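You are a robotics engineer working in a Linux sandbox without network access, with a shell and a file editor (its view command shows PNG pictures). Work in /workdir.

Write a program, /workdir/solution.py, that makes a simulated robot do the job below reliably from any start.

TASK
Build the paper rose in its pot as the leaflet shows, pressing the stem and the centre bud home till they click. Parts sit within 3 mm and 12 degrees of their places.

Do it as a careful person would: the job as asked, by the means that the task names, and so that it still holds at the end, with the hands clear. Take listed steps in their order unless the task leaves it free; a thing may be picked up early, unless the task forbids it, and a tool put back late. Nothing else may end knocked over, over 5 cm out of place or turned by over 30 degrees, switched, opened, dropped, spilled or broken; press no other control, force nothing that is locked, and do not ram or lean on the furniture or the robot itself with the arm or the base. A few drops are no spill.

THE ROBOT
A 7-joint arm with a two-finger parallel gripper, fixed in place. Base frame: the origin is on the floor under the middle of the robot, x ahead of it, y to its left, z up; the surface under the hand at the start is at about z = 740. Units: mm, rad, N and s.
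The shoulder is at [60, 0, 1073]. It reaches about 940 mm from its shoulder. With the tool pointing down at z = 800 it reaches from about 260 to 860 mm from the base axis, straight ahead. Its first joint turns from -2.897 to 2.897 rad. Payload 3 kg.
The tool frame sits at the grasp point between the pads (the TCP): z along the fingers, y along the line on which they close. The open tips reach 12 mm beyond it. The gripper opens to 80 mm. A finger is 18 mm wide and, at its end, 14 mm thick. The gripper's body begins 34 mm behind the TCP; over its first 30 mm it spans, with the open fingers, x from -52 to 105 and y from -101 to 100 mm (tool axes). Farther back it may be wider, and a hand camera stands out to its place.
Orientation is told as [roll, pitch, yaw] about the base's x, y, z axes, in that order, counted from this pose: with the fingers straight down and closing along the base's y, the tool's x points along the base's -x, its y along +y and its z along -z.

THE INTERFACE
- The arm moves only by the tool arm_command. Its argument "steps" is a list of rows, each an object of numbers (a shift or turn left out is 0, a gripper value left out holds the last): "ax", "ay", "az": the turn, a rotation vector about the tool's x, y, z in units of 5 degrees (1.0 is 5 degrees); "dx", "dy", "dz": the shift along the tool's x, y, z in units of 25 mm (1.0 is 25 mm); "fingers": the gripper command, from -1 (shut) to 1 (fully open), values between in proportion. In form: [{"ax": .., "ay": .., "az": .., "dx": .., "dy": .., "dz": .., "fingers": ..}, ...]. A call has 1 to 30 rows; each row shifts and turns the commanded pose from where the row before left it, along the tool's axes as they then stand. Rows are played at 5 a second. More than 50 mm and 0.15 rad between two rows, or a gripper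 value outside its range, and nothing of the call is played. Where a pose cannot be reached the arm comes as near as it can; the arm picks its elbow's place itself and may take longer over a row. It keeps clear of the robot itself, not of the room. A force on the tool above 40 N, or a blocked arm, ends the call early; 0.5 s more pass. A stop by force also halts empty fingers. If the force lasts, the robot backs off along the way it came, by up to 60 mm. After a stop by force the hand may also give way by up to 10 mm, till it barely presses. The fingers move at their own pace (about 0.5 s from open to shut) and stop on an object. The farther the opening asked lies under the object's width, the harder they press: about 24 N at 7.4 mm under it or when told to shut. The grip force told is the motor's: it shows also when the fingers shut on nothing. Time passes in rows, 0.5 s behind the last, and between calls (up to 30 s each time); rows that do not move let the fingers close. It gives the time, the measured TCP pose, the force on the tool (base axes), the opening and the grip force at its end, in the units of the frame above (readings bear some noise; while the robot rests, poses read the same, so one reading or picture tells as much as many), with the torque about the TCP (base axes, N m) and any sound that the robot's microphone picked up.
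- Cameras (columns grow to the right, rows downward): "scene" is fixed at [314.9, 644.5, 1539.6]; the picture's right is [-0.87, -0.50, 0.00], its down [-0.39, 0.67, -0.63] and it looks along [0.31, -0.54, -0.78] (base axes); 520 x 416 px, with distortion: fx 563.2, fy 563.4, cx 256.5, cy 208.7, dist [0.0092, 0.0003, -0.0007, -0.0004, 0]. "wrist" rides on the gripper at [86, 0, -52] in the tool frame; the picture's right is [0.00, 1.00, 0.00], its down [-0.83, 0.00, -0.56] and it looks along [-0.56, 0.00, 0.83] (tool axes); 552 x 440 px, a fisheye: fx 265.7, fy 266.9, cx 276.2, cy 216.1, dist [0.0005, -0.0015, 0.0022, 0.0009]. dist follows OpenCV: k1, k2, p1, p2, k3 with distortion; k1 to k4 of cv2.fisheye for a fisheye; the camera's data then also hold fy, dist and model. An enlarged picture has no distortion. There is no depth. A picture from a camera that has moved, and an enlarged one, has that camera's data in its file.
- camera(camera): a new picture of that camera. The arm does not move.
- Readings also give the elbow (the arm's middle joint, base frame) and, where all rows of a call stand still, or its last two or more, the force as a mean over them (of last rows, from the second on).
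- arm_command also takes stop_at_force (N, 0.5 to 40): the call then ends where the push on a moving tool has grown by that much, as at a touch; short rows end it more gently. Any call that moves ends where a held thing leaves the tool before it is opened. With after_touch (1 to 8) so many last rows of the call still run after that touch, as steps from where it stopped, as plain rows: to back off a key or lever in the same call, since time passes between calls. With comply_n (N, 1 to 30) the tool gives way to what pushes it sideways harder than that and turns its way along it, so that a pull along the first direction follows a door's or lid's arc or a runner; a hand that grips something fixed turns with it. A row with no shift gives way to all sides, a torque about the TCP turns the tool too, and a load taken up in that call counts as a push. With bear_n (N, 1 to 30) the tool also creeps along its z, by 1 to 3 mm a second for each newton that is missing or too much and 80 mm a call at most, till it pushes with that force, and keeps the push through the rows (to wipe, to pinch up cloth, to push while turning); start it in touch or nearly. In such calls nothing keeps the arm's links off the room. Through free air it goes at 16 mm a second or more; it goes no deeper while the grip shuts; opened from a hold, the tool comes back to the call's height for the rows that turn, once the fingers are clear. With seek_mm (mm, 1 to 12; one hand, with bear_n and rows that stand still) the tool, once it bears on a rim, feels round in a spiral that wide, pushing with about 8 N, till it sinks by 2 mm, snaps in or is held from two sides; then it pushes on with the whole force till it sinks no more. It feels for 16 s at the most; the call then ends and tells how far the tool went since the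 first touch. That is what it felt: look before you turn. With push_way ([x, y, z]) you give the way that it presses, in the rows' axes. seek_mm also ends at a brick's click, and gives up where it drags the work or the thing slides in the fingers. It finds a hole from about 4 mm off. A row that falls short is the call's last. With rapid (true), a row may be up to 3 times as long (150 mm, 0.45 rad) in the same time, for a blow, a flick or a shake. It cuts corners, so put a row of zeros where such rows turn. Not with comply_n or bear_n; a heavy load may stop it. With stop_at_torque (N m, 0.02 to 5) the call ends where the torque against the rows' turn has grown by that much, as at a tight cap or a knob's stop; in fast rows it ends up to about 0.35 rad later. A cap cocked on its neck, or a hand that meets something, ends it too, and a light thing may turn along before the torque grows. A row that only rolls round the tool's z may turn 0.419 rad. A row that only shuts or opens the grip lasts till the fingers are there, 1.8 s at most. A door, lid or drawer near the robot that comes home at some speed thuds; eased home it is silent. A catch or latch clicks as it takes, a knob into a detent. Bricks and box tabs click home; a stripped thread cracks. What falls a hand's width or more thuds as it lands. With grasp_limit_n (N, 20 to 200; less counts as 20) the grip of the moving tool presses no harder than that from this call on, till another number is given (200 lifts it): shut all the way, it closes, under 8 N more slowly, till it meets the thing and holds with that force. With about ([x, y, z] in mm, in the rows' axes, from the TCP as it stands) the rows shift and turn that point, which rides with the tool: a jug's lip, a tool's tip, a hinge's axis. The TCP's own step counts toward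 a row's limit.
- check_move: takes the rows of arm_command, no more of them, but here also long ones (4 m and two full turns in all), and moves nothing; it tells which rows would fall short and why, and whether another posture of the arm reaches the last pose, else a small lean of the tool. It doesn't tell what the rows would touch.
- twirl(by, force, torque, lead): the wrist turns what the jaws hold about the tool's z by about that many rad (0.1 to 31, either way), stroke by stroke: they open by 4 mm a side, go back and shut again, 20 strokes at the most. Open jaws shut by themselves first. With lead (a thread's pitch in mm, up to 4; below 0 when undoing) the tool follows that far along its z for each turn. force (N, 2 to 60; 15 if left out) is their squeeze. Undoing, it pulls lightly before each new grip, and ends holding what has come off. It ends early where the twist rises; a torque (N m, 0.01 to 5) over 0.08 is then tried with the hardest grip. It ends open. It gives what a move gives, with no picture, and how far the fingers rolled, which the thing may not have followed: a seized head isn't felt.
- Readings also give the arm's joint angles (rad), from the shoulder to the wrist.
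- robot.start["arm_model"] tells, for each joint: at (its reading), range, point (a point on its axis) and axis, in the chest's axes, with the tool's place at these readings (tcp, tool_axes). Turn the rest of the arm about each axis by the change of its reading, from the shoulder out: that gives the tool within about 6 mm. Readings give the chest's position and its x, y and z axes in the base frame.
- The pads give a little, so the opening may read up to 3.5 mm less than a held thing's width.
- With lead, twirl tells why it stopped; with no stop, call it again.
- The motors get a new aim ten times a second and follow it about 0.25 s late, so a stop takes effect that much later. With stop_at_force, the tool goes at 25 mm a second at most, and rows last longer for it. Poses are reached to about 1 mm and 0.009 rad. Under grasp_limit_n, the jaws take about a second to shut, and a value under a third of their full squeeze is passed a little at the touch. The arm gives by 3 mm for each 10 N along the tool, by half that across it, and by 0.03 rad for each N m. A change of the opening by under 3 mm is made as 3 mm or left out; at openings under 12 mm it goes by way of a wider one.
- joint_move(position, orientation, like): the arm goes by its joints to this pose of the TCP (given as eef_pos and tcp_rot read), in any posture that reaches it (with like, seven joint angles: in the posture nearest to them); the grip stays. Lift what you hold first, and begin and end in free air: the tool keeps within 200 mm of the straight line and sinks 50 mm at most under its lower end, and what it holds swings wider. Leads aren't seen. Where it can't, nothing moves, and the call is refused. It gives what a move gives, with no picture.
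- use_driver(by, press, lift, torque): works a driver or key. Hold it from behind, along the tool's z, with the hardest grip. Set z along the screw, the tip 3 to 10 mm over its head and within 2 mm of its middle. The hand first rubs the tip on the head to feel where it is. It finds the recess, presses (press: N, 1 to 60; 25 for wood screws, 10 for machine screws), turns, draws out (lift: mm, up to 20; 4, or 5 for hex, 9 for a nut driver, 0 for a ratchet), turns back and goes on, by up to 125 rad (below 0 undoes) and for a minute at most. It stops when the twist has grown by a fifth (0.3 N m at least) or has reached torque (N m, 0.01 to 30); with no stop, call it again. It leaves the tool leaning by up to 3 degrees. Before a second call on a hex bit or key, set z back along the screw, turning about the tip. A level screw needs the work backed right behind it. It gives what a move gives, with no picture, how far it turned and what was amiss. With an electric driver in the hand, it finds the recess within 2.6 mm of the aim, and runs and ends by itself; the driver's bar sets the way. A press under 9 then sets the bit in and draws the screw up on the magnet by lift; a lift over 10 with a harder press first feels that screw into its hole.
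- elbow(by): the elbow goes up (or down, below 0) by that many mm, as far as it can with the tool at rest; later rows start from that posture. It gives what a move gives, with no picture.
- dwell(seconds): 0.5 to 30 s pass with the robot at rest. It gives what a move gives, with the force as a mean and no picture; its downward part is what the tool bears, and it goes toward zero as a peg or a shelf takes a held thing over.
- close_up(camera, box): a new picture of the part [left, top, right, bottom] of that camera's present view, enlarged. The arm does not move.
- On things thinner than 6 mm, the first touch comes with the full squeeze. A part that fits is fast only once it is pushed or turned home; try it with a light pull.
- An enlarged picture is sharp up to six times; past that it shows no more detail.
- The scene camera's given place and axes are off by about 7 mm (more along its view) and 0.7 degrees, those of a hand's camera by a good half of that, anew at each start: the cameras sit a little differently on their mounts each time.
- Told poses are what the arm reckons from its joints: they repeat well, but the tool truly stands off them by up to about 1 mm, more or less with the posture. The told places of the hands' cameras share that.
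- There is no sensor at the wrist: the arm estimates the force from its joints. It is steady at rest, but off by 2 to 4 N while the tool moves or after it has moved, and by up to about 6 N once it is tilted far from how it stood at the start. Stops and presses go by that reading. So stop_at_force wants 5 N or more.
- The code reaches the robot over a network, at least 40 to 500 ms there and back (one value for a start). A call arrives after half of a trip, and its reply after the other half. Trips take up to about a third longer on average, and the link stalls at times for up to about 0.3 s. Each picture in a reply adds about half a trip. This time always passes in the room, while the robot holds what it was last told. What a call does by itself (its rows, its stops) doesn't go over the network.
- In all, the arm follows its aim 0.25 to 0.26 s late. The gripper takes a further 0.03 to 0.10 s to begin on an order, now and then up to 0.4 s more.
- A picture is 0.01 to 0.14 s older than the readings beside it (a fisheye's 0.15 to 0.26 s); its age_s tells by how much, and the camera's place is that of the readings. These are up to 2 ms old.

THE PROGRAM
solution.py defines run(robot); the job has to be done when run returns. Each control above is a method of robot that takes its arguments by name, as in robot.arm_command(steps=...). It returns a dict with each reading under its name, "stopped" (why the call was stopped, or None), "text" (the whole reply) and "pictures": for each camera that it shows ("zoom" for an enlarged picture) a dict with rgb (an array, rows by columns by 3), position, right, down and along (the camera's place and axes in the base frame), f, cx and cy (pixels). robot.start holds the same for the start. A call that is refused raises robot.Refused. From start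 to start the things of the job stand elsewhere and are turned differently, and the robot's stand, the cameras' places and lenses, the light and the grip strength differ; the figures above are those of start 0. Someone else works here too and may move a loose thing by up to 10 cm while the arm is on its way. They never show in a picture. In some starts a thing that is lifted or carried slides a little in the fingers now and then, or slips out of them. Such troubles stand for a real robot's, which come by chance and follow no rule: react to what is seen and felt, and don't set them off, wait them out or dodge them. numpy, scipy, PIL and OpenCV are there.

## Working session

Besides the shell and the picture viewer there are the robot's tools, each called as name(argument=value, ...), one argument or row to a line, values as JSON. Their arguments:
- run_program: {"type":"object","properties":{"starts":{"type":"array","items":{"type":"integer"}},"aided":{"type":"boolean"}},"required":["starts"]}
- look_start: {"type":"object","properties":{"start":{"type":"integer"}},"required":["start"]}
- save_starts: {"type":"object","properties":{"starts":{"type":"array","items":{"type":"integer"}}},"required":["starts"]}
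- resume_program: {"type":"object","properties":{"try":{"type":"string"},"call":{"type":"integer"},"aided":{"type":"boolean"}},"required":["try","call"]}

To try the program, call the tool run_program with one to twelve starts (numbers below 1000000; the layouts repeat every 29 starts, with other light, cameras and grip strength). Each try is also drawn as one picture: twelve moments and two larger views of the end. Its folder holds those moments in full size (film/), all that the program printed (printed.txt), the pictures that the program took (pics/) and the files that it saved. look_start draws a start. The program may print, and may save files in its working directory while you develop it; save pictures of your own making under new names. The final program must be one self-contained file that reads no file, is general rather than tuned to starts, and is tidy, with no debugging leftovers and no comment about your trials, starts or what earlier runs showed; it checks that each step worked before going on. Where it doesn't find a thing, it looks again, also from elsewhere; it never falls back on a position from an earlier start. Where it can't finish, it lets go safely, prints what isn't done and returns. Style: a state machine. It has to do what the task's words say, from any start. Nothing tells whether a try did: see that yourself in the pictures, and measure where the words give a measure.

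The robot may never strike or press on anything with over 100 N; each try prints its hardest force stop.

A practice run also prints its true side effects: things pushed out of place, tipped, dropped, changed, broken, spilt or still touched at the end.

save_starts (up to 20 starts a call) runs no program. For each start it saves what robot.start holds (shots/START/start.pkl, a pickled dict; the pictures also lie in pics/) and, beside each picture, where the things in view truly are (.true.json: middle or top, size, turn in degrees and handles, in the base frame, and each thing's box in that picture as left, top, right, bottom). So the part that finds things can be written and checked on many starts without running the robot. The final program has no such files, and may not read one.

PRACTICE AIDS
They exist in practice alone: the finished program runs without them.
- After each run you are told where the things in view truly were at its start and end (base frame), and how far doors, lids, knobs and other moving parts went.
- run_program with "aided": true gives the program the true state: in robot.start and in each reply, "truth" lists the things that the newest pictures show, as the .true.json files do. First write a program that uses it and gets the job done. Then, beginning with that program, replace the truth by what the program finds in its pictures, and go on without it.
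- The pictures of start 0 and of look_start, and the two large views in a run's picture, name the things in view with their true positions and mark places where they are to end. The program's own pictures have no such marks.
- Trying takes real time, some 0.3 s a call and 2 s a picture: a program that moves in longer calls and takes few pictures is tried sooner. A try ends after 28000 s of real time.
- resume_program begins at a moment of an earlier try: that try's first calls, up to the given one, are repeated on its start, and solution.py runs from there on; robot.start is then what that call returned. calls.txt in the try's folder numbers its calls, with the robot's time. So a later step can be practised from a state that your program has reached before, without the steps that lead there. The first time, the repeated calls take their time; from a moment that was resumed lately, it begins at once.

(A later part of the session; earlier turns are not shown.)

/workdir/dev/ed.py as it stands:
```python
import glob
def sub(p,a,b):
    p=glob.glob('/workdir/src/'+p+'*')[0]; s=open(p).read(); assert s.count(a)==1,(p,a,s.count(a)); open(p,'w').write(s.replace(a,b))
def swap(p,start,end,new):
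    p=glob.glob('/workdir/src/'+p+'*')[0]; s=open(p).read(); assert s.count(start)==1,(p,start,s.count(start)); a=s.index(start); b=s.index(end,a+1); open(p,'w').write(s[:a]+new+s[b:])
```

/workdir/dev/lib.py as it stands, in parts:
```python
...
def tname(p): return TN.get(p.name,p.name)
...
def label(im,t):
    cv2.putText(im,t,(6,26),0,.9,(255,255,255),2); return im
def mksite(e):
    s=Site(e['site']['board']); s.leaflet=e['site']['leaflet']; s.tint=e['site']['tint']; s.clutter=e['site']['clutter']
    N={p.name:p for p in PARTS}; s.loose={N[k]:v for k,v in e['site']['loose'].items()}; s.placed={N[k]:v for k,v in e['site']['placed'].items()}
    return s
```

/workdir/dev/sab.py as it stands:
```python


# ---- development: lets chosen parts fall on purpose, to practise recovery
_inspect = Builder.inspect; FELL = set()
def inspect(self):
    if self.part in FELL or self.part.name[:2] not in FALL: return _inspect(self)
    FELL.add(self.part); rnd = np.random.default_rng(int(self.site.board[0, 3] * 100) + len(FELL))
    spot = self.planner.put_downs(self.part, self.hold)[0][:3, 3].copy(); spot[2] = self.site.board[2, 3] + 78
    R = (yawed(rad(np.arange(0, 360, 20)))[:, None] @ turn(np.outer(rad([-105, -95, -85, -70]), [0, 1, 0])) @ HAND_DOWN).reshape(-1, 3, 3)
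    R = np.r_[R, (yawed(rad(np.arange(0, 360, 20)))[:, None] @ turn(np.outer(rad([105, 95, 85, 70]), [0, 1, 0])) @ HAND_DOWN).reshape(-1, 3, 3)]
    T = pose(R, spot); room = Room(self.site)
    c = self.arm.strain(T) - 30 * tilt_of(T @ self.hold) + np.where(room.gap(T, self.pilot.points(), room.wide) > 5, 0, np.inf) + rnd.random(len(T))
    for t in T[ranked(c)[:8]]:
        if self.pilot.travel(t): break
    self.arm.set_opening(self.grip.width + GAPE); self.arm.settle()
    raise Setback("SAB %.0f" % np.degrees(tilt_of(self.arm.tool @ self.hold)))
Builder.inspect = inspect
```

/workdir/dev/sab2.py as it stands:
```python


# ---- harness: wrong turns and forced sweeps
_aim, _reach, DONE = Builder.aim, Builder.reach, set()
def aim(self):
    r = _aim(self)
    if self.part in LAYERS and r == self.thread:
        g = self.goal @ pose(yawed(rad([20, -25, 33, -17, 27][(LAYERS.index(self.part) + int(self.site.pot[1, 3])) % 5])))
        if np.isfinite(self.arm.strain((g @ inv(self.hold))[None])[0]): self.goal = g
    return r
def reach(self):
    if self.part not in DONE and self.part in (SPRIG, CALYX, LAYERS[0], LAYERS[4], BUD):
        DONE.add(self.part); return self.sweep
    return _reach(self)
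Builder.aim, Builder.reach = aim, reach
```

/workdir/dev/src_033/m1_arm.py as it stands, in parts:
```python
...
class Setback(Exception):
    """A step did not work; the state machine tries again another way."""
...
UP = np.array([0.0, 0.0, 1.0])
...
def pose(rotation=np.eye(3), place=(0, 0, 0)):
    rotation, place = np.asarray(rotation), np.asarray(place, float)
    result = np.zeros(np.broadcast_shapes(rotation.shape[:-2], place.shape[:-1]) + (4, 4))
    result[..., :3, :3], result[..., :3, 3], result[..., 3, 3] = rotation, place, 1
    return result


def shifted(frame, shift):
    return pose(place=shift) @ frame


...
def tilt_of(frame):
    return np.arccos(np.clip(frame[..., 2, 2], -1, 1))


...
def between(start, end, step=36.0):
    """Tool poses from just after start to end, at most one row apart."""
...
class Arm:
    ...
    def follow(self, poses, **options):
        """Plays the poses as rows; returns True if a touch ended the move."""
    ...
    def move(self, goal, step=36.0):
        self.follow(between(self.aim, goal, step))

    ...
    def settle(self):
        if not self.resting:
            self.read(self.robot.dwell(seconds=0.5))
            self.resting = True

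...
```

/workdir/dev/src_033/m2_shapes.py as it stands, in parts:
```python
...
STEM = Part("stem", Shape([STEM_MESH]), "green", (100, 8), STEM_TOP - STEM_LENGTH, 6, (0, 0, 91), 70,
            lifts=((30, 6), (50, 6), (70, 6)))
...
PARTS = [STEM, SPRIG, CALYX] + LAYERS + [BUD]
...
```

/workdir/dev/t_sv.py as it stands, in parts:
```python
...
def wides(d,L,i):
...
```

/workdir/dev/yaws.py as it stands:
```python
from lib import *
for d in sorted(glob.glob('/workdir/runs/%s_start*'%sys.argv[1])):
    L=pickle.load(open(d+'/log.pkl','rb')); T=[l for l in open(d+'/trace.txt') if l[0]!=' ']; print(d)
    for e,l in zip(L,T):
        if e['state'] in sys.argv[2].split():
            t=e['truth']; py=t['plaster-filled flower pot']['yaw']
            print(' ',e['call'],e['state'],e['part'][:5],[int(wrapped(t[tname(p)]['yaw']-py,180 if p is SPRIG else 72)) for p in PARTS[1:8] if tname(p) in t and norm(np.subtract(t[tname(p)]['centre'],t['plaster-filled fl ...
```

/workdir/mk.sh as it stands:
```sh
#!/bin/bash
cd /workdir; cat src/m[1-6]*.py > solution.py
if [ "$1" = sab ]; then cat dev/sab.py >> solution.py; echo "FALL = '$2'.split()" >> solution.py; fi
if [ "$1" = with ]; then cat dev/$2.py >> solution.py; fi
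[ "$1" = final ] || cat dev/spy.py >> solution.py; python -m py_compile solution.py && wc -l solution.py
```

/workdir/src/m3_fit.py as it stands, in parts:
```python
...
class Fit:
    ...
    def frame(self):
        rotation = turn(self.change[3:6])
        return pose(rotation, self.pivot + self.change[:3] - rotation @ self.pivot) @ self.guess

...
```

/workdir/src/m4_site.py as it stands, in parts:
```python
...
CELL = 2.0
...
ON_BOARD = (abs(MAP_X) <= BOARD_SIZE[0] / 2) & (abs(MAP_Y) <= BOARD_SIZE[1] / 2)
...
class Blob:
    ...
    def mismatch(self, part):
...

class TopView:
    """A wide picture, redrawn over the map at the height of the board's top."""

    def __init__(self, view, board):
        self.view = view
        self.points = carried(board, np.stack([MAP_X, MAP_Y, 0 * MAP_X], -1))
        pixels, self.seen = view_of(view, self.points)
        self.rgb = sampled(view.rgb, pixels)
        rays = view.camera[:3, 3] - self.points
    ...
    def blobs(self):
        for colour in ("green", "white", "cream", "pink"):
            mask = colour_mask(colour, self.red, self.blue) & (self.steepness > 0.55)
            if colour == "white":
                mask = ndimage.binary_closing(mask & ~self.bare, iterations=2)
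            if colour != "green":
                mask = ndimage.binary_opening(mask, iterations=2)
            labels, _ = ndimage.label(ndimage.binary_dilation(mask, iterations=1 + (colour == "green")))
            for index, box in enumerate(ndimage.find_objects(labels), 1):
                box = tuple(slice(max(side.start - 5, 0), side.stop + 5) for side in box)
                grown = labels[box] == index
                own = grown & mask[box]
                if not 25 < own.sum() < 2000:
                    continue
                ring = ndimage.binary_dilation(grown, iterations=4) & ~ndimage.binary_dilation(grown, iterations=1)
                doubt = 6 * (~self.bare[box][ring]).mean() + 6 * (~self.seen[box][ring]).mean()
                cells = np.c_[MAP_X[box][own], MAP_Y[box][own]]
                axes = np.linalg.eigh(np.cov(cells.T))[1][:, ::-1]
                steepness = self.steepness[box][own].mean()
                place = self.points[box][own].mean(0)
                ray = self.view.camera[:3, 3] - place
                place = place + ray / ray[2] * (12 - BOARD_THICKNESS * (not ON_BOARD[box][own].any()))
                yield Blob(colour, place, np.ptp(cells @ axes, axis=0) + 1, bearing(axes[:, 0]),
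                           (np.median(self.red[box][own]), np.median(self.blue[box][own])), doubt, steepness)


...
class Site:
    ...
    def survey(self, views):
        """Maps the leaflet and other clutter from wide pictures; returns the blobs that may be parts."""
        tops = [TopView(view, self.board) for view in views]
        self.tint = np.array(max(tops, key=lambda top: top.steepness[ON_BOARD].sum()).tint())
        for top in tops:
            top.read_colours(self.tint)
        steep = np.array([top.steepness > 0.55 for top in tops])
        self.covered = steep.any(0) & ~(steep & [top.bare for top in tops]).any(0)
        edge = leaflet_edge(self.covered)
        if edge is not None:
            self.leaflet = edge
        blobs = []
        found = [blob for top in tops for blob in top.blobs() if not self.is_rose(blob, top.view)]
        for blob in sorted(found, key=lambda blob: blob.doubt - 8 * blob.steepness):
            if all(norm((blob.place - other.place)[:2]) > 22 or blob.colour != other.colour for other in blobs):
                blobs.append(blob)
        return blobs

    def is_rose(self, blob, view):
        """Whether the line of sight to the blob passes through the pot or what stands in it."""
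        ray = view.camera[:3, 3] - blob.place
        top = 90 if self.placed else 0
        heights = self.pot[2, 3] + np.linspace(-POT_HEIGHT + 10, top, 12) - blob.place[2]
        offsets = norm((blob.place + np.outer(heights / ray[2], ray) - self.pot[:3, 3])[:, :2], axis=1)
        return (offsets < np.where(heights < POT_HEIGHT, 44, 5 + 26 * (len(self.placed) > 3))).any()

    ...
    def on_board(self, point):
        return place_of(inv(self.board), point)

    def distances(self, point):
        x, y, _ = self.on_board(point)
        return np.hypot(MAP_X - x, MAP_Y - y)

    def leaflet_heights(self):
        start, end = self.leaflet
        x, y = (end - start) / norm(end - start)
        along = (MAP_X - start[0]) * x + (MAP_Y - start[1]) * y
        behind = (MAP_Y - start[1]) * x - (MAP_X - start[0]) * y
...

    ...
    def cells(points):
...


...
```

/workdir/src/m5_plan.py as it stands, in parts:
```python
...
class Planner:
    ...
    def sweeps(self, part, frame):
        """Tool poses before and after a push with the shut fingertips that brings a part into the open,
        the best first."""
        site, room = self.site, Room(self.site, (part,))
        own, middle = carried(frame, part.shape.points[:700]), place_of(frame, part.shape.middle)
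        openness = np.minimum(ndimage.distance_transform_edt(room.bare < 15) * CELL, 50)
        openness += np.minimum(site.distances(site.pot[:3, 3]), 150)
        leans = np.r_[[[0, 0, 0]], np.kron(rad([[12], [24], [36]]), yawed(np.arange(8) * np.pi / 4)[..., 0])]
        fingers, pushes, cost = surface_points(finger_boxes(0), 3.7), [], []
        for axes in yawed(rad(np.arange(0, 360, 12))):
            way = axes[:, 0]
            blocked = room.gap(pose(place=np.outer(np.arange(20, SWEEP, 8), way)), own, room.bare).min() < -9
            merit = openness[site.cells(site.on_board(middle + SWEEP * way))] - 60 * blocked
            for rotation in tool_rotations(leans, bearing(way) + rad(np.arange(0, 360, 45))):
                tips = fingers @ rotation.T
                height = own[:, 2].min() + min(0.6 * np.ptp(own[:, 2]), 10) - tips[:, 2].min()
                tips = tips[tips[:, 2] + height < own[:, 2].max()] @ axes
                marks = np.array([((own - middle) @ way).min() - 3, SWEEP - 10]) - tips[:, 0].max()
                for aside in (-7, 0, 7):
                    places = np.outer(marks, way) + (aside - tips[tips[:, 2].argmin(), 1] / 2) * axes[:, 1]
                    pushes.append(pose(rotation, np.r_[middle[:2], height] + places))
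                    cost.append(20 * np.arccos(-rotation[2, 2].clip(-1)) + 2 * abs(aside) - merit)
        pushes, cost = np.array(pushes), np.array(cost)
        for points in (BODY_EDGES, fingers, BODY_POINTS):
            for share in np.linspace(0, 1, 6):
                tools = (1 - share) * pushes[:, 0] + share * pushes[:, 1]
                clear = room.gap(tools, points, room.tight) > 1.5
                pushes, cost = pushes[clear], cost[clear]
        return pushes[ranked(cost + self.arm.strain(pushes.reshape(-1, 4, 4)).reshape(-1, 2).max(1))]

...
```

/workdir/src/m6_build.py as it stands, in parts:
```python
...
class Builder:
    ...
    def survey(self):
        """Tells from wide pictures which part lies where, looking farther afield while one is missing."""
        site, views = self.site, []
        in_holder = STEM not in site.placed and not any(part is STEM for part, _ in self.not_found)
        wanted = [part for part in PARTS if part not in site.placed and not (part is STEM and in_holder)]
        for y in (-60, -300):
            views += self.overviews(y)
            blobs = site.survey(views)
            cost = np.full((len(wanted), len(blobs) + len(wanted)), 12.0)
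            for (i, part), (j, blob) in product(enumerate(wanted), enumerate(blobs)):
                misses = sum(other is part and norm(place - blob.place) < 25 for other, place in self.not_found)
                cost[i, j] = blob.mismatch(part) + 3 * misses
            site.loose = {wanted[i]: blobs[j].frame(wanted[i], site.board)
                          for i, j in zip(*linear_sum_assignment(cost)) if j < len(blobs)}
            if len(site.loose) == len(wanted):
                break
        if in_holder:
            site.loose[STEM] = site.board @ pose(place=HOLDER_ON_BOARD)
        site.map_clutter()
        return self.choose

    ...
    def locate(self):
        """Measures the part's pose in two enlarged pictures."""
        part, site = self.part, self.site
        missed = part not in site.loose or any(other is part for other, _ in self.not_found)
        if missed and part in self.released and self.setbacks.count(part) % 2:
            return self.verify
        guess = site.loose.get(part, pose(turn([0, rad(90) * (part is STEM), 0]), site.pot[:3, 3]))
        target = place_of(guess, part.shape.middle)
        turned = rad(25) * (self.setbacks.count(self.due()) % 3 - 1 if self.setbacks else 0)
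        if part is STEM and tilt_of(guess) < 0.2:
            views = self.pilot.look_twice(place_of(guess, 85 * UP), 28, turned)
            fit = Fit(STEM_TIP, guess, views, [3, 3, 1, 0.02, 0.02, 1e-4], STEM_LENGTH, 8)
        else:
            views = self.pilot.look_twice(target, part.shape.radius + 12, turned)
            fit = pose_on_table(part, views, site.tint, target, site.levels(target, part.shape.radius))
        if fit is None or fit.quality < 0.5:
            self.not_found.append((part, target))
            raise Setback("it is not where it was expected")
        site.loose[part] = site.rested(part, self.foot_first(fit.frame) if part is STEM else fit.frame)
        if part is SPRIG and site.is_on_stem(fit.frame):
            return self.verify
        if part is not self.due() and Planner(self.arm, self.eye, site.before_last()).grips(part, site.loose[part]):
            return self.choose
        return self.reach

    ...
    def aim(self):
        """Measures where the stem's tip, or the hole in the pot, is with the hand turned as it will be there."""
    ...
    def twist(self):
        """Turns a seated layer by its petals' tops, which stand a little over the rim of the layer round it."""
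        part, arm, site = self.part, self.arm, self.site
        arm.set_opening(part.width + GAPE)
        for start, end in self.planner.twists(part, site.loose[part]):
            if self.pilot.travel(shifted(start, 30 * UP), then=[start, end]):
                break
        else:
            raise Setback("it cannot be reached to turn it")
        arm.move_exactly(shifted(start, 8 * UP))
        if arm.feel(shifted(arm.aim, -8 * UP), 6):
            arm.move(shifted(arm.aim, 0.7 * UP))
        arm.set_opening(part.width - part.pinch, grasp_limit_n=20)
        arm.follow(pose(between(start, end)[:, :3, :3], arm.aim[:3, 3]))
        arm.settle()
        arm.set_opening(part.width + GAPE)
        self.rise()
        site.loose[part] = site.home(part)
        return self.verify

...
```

View /tmp/m.png

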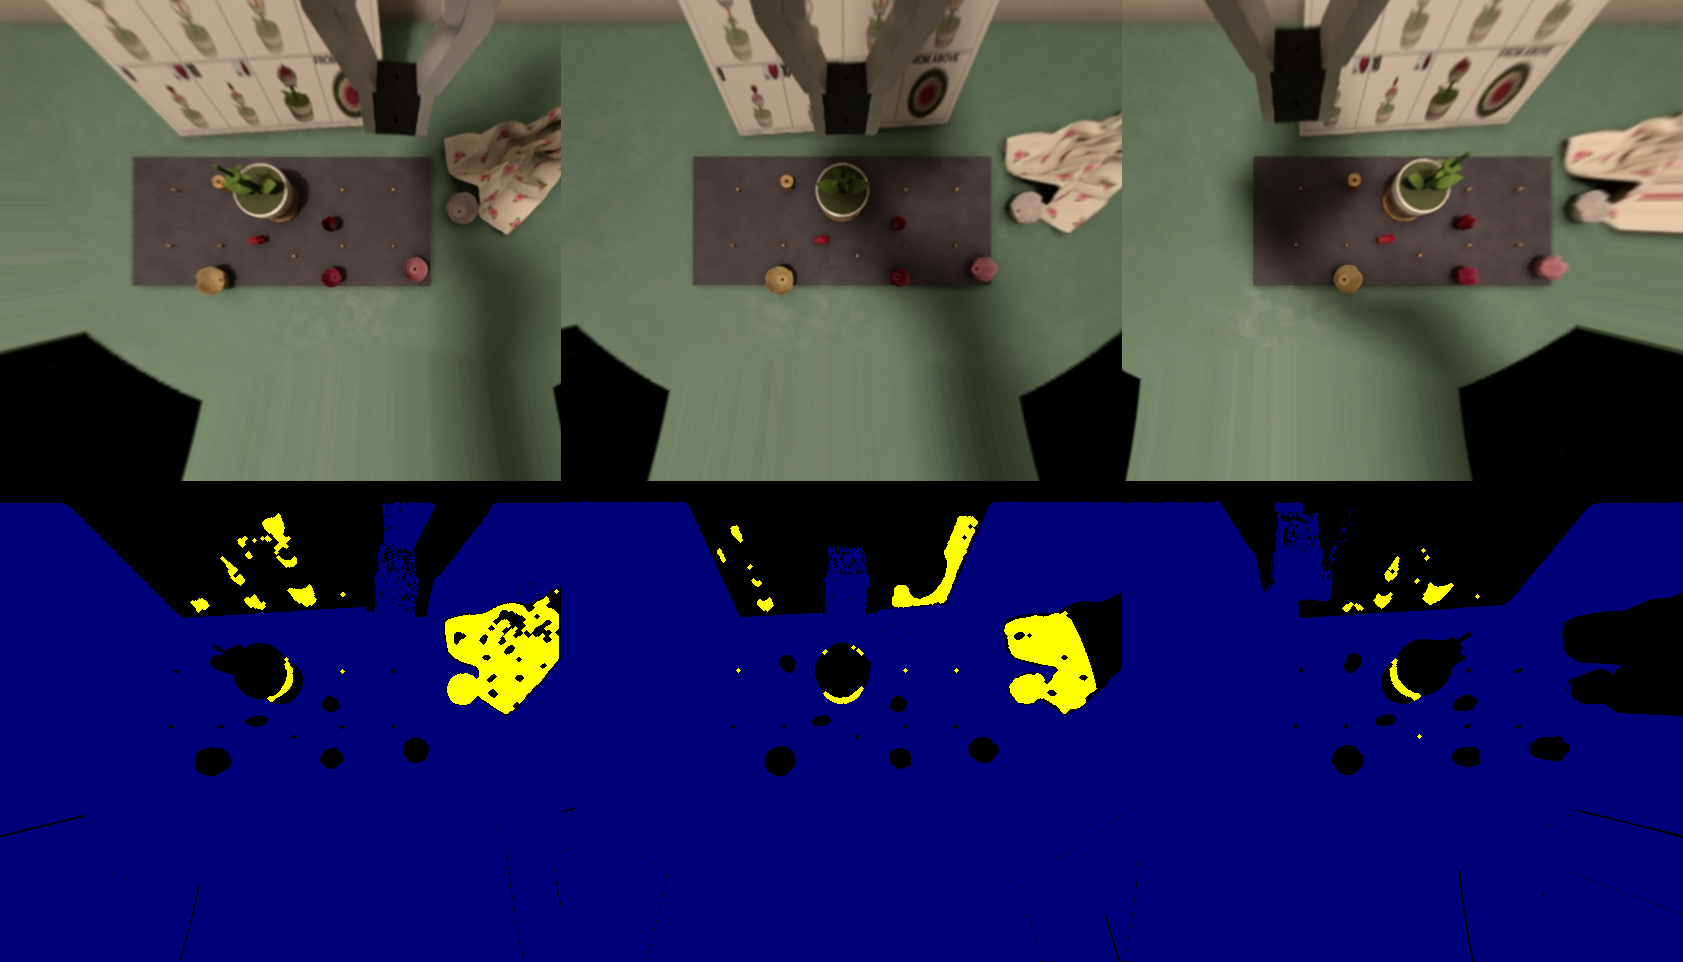

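```bash
cd /workdir/dev; python - <<'E'
from ed import *
swap('m4','            labels, _ = ndimage.label(ndimage.binary_dilation(mask, iterations=1 + (colour == "green")))','                ring = ndimage','''            for box, grown in patches(mask, colour != "green"):
                own = grown & mask[box]
                if not 25 < own.sum() < 2000:
                    continue
''')
sub('m4','''class TopView:''','''def patches(mask, are_round):
    """Each patch of a mask, a little grown, with a box round it. Round things that touch are told apart."""
    labels, _ = ndimage.label(ndimage.binary_dilation(mask, iterations=1 if are_round else 2))
    for index, box in enumerate(ndimage.find_objects(labels), 1):
        box = tuple(slice(max(side.start - 5, 0), side.stop + 5) for side in box)
        patch = labels[box] == index
        depth = ndimage.gaussian_filter(ndimage.distance_transform_edt(ndimage.binary_fill_holes(patch)), 0.7)
        middles = np.argwhere((depth == ndimage.maximum_filter(depth, 15)) & (depth > 4))
        if are_round and len(middles) > 1 and np.ptp(middles, axis=0).max() > 8:
            for middle in middles:
                yield box, norm(np.indices(patch.shape).T - middle, axis=-1).T < depth[tuple(middle)] + 1.5
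        else:
            yield box, patch


class TopView:''')
sub('m4','''        found = [blob for top in tops for blob in top.blobs() if not self.is_rose(blob, top.view)]
''','''        printed = self.leaflet_heights() > 30
        found = [blob for top in tops for blob in top.blobs()
                 if not (printed[self.cells(self.on_board(blob.place))] or self.is_rose(blob, top.view))]
''')
sub('m6','''            site.loose = {wanted[i]: blobs[j].frame(wanted[i], site.board)
                          for i, j in zip(*linear_sum_assignment(cost)) if j < len(blobs)}
            if len(site.loose) == len(wanted):
                break
''','''            pairs = linear_sum_assignment(cost)
            site.loose = {wanted[i]: blobs[j].frame(wanted[i], site.board) for i, j in zip(*pairs) if j < len(blobs)}
            if (cost[pairs] < 7).all():
                break
''')
sub('m6','''        if part is STEM and tilt_of(guess) < 0.2:
            views''','''        self.not_found.append((part, target))
        if part is STEM and tilt_of(guess) < 0.2:
            views''')
sub('m6','''            self.not_found.append((part, target))
            raise Setback("it is not where it was expected")
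''','''            raise Setback("it is not where it was expected")
        self.not_found.pop()
''')
sub('m6','''        arm.follow(pose(between(start, end)[:, :3, :3], arm.aim[:3, 3]))
        arm.settle()
''','''        arm.move(shifted(arm.aim, 3 * UP))
        arm.settle()
        arm.follow(pose(between(start, end)[:, :3, :3], arm.aim[:3, 3]))
        arm.move(shifted(arm.aim, -1.5 * UP))
''')
E
python t_sv.py 034_start43 328 | head -14
cat > t_svall.py <<'E'
from t_sv import *
bad=n=0
for d in sorted(sum([glob.glob('/workdir/runs/%s_start*/'%r) for r in sys.argv[1:]],[])):
    L=pickle.load(open(d+'log.pkl','rb'))
    for i,e in enumerate(L[:-1]):
        if e['state']!='survey' or e['res']: continue
        s=mksite(e); B=s.survey(wides(d,L,i)); W=[p for p in PARTS[1:] if p not in s.placed]
        c=np.full((len(W),len(B)+len(W)),12.)
        for (a,p),(b,q) in product(enumerate(W),enumerate(B)): c[a,b]=q.mismatch(p)
        for a,b in zip(*linear_sum_assignment(c)):
            t=e['truth'].get(tname(W[a])); n+=1
            err=norm((B[b].place-t['centre'])[:2]) if b<len(B) else 999
            if err>14 or c[a,b]>5: print(d[14:-1],e['call'],W[a].name,'err %.0f cost %.1f'%(err,c[a,b]),s.on_board(t['centre']).round(),t.get('tilt')); bad+=1
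print(bad,n)
E
export OMP_NUM_THREADS=1; (python t_svall.py 031 032 > /tmp/f1.txt &  python t_svall.py 029 033 034 > /tmp/f2.txt; wait); cat /tmp/f1.txt /tmp/f2.txt | cut -c1-120
```

```text
pink [270. -97.  12.] [50. 47.] 0.0 [('pale ', np.float64(0.6)), ('deep ', np.float64(4.3)), ('red p', np.float64(5.8)), ('centr', np.float64(7.0))]
pink [-39. -40.  12.] [36. 21.] 0.0 [('pale ', np.float64(6.8)), ('deep ', np.float64(3.7)), ('red p', np.float64(1.6)), ('centr', np.float64(1.2))]
cream [-118. -117.   12.] [62. 55.] 0.0 [('cream', np.float64(0.9))]
pink [ 113. -112.   12.] [45. 40.] 0.0 [('pale ', np.float64(6.6)), ('deep ', np.float64(1.1)), ('red p', np.float64(3.4)), ('centr', np.float64(4.9))]
pink [109.  -8.  12.] [35. 32.] 0.0 [('pale ', np.float64(6.1)), ('deep ', np.float64(3.8)), ('red p', np.float64(1.1)), ('centr', np.float64(2.9))]
cream [-104.   70.   12.] [33. 28.] 0.0 [('cream', np.float64(4.7))]
white [364.  24.   3.] [66. 64.] 1.2 [('white', np.float64(1.8))]
white [196. 210.   3.] [35. 31.] 3.7 [('white', np.float64(8.9))]
pink [423.  16.   3.] [15. 13.] 6.0 [('centr', np.float64(10.5))]
pink [420.  44.   3.] [16.  9.] 6.0 [('centr', np.float64(11.5))]
pink [354. 128.   3.] [18. 16.] 6.0 [('red p', np.float64(11.4)), ('centr', np.float64(9.0))]
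pink [405. 123.   3.] [14. 11.] 6.0 [('centr', np.float64(10.6))]
pink [476.  45.   3.] [17. 11.] 6.0 [('centr', np.float64(10.8))]
pink [456. 102.   3.] [23. 13.] 6.0 [('red p', np.float64(11.8)), ('centr', np.float64(10.2))]
0 378
033_start29 550 red petal layer err 90 cost 1.7 [  2.  41. 123.] 0
033_start29 550 centre bud err 484 cost 9.2 [ 13. -46.   8.] 89
033_start29 573 red petal layer err 89 cost 1.7 [  2.  41. 123.] 0
033_start29 573 centre bud err 484 cost 8.9 [ 13. -46.   8.] 89
033_start29 638 red petal layer err 89 cost 1.7 [  1.  41. 123.] 0
033_start29 638 centre bud err 485 cost 9.0 [ 12. -46.   8.] 89
033_start29 659 red petal layer err 89 cost 1.8 [  1.  41. 123.] 0
033_start29 659 centre bud err 486 cost 9.1 [ 12. -46.   8.] 89
033_start29 682 red petal layer err 89 cost 1.8 [  1.  41. 123.] 0
033_start29 682 centre bud err 485 cost 9.0 [ 12. -46.   8.] 89
033_start29 741 red petal layer err 89 cost 1.8 [  1.  41. 123.] 0
033_start29 741 centre bud err 484 cost 9.1 [ 12. -46.   8.] 89
033_start29 754 red petal layer err 89 cost 1.9 [  1.  41. 123.] 0
033_start29 754 centre bud err 486 cost 9.0 [ 12. -46.   8.] 89
033_start29 775 red petal layer err 89 cost 1.7 [  1.  41. 123.] 0
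033_start29 775 centre bud err 484 cost 9.0 [ 12. -46.   8.] 89
033_start29 826 red petal layer err 89 cost 1.8 [  1.  41. 123.] 0
033_start29 826 centre bud err 485 cost 8.8 [ 12. -46.   8.] 89
033_start29 847 red petal layer err 89 cost 1.8 [  1.  41. 123.] 0
033_start29 847 centre bud err 484 cost 9.1 [ 12. -46.   8.] 89
033_start29 860 red petal layer err 89 cost 1.6 [  1.  41. 123.] 0
033_start29 860 centre bud err 384 cost 9.3 [ 12. -46.   8.] 89
033_start29 918 red petal layer err 89 cost 1.7 [  2.  41. 123.] 0
033_start29 918 centre bud err 485 cost 8.8 [ 13. -46.   8.] 89
033_start29 932 red petal layer err 89 cost 1.5 [  2.  41. 123.] 0
033_start29 932 centre bud err 485 cost 9.4 [ 13. -46.   8.] 89
033_start29 953 red petal layer err 89 cost 1.8 [  2.  41. 123.] 0
033_start29 953 centre bud err 485 cost 9.1 [ 13. -46.   8.] 89
034_start29 130 leaf sprig err 3 cost 7.0 [-265.   26.   12.] 110
29 533
```

```bash
cd /workdir/dev; python - <<'E'
from ed import *
sub('m6','''        in_holder = STEM not in site.placed and not any(part is STEM for part, _ in self.not_found)
''','''        in_holder = STEM not in site.placed and sum(part is STEM for part, _ in self.not_found) % 4 == 0
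''')
sub('m5','''        openness = np.minimum(ndimage.distance_transform_edt(room.bare < 15) * CELL, 50)
        openness += np.minimum(site.distances(site.pot[:3, 3]), 150)
''','''        openness = np.minimum(ndimage.distance_transform_edt(room.bare + site.clutter < 10) * CELL, 50)
        openness += np.minimum(site.distances(site.pot[:3, 3]), 150) + 15 * ON_BOARD
''')
E
sed -i 's/(SPRIG, CALYX, LAYERS\[0\], LAYERS\[4\], BUD)/(LAYERS[0],)/' sab2.py; cd ..; ./mk.sh with sab2
```

```text
2092 solution.py
```

run_program(
  starts=[29,42,43,44],
  aided=true,
)

```text
start 29: the program ran to its end; ended at 1059 s after 799 calls; force stops 0; side effects: none; picture: runs/035_start29/film.png
truly, at the start (base frame, mm): leaf sprig middle [686.0, 428.0, 764.0], turned -109.0 degrees; green calyx middle [460.0, 68.0, 750.0], turned -34.0 degrees; white petal layer middle [622.0, -5.0, 760.0], turned 178.0 degrees; cream petal layer middle [605.0, 373.0, 760.0], turned 100.0 degrees; pale pink petal layer middle [564.0, 282.0, 760.0], turned -62.0 degrees; deep pink petal layer middle [597.0, -76.0, 760.0], turned -47.0 degrees; red petal layer middle [693.0, 333.0, 760.0], turned 164.0 degrees; rose stem middle [687.0, 295.0, 798.0], turned -90.0 degrees; centre bud middle [569.0, 177.0, 757.0], turned -18.0 degrees; plaster-filled flower pot middle [657.0, 190.0, 774.0], turned -90.0 degrees; rose project board middle [617.0, 190.0, 754.0], turned -90.0 degrees
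truly, at the end (base frame, mm): leaf sprig middle [656.0, 189.0, 814.0], turned -97.0 degrees; green calyx middle [658.0, 188.0, 839.0], turned -51.0 degrees; white petal layer middle [656.0, 189.0, 860.0], turned -126.0 degrees; cream petal layer middle [657.0, 189.0, 863.0], turned -71.0 degrees; pale pink petal layer middle [656.0, 189.0, 866.0], turned -12.0 degrees; deep pink petal layer middle [657.0, 189.0, 869.0], turned -19.0 degrees; red petal layer middle [657.0, 189.0, 872.0], turned 53.0 degrees; centre bud middle [657.0, 189.0, 880.0], turned -146.0 degrees; plaster-filled flower pot middle [657.0, 189.0, 774.0], turned -90.0 degrees; rose project board middle [617.0, 189.0, 754.0], turned -90.0 degrees; rose leaflet middle [876.0, 156.0, 873.0], turned -90.0 degrees
The rose is built.

start 42: the program ran to its end; ended at 1004 s after 761 calls; force stops 0; side effects: none; picture: runs/035_start42/film.png
truly, at the start (base frame, mm): leaf sprig middle [308.0, 692.0, 764.0], turned 67.0 degrees; green calyx middle [363.0, 784.0, 759.0], turned 115.0 degrees; white petal layer middle [360.0, 370.0, 751.0], turned 147.0 degrees; cream petal layer middle [204.0, 717.0, 760.0], turned 142.0 degrees; pale pink petal layer middle [722.0, 457.0, 760.0], turned -128.0 degrees; deep pink petal layer middle [580.0, 330.0, 760.0], turned -131.0 degrees; red petal layer middle [552.0, 530.0, 760.0], turned 122.0 degrees; rose stem middle [419.0, 694.0, 798.0], turned -45.0 degrees; centre bud middle [350.0, 570.0, 757.0], turned 41.0 degrees; plaster-filled flower pot middle [472.0, 599.0, 774.0], turned -45.0 degrees; rose project board middle [443.0, 571.0, 754.0], turned -45.0 degrees
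truly, at the end (base frame, mm): leaf sprig middle [473.0, 601.0, 814.0], turned -45.0 degrees; green calyx middle [473.0, 602.0, 839.0], turned 99.0 degrees; white petal layer middle [473.0, 601.0, 860.0], turned 169.0 degrees; cream petal layer middle [473.0, 601.0, 863.0], turned 27.0 degrees; pale pink petal layer middle [473.0, 601.0, 866.0], turned 99.0 degrees; deep pink petal layer middle [473.0, 601.0, 869.0], turned 170.0 degrees; red petal layer middle [473.0, 600.0, 872.0], turned 26.0 degrees; centre bud middle [473.0, 601.0, 880.0], turned -64.0 degrees; plaster-filled flower pot middle [473.0, 601.0, 774.0], turned -45.0 degrees; rose project board middle [445.0, 573.0, 754.0], turned -45.0 degrees; rose leaflet middle [648.0, 774.0, 873.0], turned -42.0 degrees
The rose is built.

start 43: the program ran to its end; ended at 878 s after 809 calls; force stops 0; side effects: none; picture: runs/035_start43/film.png
truly, at the start (base frame, mm): leaf sprig middle [416.0, 718.0, 764.0], turned -72.0 degrees; green calyx middle [337.0, 621.0, 759.0], turned 180.0 degrees; white petal layer middle [688.0, 361.0, 760.0], turned 88.0 degrees; cream petal layer middle [312.0, 535.0, 760.0], turned -155.0 degrees; pale pink petal layer middle [600.0, 278.0, 760.0], turned -114.0 degrees; deep pink petal layer middle [477.0, 379.0, 760.0], turned -43.0 degrees; red petal layer middle [547.0, 453.0, 760.0], turned 115.0 degrees; rose stem middle [454.0, 659.0, 798.0], turned -45.0 degrees; centre bud middle [422.0, 534.0, 757.0], turned 143.0 degrees; rose project board middle [479.0, 535.0, 754.0], turned -45.0 degrees; plaster-filled flower pot middle [507.0, 564.0, 774.0], turned -45.0 degrees
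truly, at the end (base frame, mm): leaf sprig middle [507.0, 564.0, 814.0], turned -45.0 degrees; green calyx middle [506.0, 566.0, 839.0], turned 98.0 degrees; white petal layer middle [507.0, 564.0, 860.0], turned 41.0 degrees; cream petal layer middle [507.0, 564.0, 863.0], turned -119.0 degrees; pale pink petal layer middle [507.0, 564.0, 866.0], turned 170.0 degrees; deep pink petal layer middle [507.0, 564.0, 869.0], turned -20.0 degrees; red petal layer middle [507.0, 564.0, 872.0], turned 100.0 degrees; centre bud middle [507.0, 564.0, 880.0], turned -126.0 degrees; plaster-filled flower pot middle [507.0, 564.0, 774.0], turned -45.0 degrees; rose project board middle [479.0, 535.0, 754.0], turned -45.0 degrees; rose leaflet middle [676.0, 737.0, 873.0], turned -42.0 degrees
The rose is built.

start 44: the program ran to its end; ended at 871 s after 765 calls; force stops 0; side effects: none; picture: runs/035_start44/film.png
truly, at the start (base frame, mm): leaf sprig middle [613.0, 341.0, 764.0], turned -107.0 degrees; green calyx middle [781.0, 325.0, 759.0], turned 7.0 degrees; white petal layer middle [661.0, 6.0, 760.0], turned -157.0 degrees; cream petal layer middle [636.0, 483.0, 760.0], turned -56.0 degrees; pale pink petal layer middle [776.0, 59.0, 760.0], turned 171.0 degrees; deep pink petal layer middle [579.0, -83.0, 760.0], turned 149.0 degrees; red petal layer middle [544.0, 19.0, 760.0], turned 116.0 degrees; rose stem middle [737.0, 295.0, 798.0], turned -90.0 degrees; centre bud middle [627.0, 188.0, 757.0], turned -132.0 degrees; plaster-filled flower pot middle [707.0, 190.0, 774.0], turned -90.0 degrees; rose project board middle [667.0, 190.0, 754.0], turned -90.0 degrees
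truly, at the end (base frame, mm): leaf sprig middle [707.0, 191.0, 814.0], turned -90.0 degrees; green calyx middle [709.0, 190.0, 839.0], turned -19.0 degrees; white petal layer middle [707.0, 190.0, 860.0], turned 33.0 degrees; cream petal layer middle [707.0, 190.0, 863.0], turned -85.0 degrees; pale pink petal layer middle [707.0, 191.0, 866.0], turned -162.0 degrees; deep pink petal layer middle [707.0, 190.0, 869.0], turned -91.0 degrees; red petal layer middle [707.0, 190.0, 872.0], turned 53.0 degrees; centre bud middle [707.0, 191.0, 880.0], turned -110.0 degrees; plaster-filled flower pot middle [707.0, 191.0, 774.0], turned -90.0 degrees; rose project board middle [667.0, 190.0, 754.0], turned -90.0 degrees; rose leaflet middle [935.0, 211.0, 873.0], turned -84.0 degrees
The rose is built.
```

```bash
cd /workdir/dev; python yaws.py 035 "verify" | cut -c1-120 | grep -v "stem\|leaf\|calyx"
```

```text
/workdir/runs/035_start29
  316 verify white [-7, 0, -26] w69.4/0 
  342 verify white [-7, 0, -2] w68.7/0 
  404 verify cream [-7, 0, -2, 32] w59.6/0 
  430 verify cream [-7, -31, -34, -3] w59.8/0 
  490 verify pale  [-7, -31, -34, -3, -19] w51.9/0 
  516 verify pale  [-7, -33, -36, 19, 6] w51.5/0 
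  585 verify deep  [-7, -33, -36, 19, 6, 27] w43.5/0 
  611 verify deep  [-7, -33, -36, 19, 6, -1] w43.3/0 
  666 verify red p [-7, -33, -36, 19, 6, -1, 18] w35.6/0 
  691 verify red p [-7, -33, -36, 19, 6, -1, -1] w35.6/0 
  782 verify centr [-7, -33, -36, 19, 6, -1, -1] w24.8/0 
/workdir/runs/035_start42
  326 verify white [1, 1, -19] w69.6/0 
  347 verify white [1, 1, -1] w69.6/0 
  402 verify cream [1, 1, -1, 29] w59.9/0 
  423 verify cream [1, 1, -1, 1] w60.3/0 
  489 verify pale  [1, 1, -1, 1, 19] w52.2/0 
  515 verify pale  [0, 0, -2, 0, 0] w52.2/0 
  575 verify deep  [0, 0, -2, 0, 0, -24] w43.7/0 
  598 verify deep  [0, 0, -2, 0, 0, -1] w43.3/0 
  654 verify red p [0, 0, -2, 0, 0, -1, 34] w35.5/0 
  680 verify red p [0, 0, -2, 0, 0, -1, -1] w35.5/0 
  743 verify centr [0, 0, -2, 0, 0, -1, -1] w25.5/0 
/workdir/runs/035_start43
  325 verify white [0, 0, 33] w69.1/0 
  346 verify white [0, 0, 0] w69.4/0 
  409 verify cream [0, 0, 0, -18] w60.1/0 
  430 verify cream [0, -1, 14, -2] w60.4/0 
  495 verify pale  [0, -1, 14, -2, 24] w52.1/0 
  516 verify pale  [0, -1, 14, -2, 0] w52.0/0 
  575 verify deep  [0, -1, 14, -2, 0, 21] w43.6/0 
  598 verify deep  [0, -1, 14, -2, 0, 0] w43.1/0 
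  675 verify red p [0, -1, 14, -2, 0, 0, -27] w35.8/0 
  698 verify red p [0, -1, 14, -2, -1, 25, 1] w36.2/0 
  791 verify centr [0, -1, 14, -2, -1, 25, 1] w24.8/0 
/workdir/runs/035_start44
  319 verify white [0, 0, 28] w68.8/0 
  344 verify white [0, 0, -1] w69.2/0 
  398 verify cream [0, 0, -1, 19] w59.7/0 
  419 verify cream [0, -1, -21, 5] w59.7/0 
  476 verify pale  [0, -1, -21, 5, -24] w52.4/0 
  502 verify pale  [0, -1, -21, 5, 0] w51.7/0 
  558 verify deep  [0, -1, -21, 5, 0, 33] w43.7/0 
  579 verify deep  [0, -1, -21, 5, 0, -1] w43.3/0 
  639 verify red p [0, -1, -21, 5, 0, -1, -19] w35.3/0 
  660 verify red p [0, -1, -21, 5, 0, -1, -1] w35.7/0 
  747 verify centr [0, -1, -21, 5, 0, -1, -1] w25.5/0 
```

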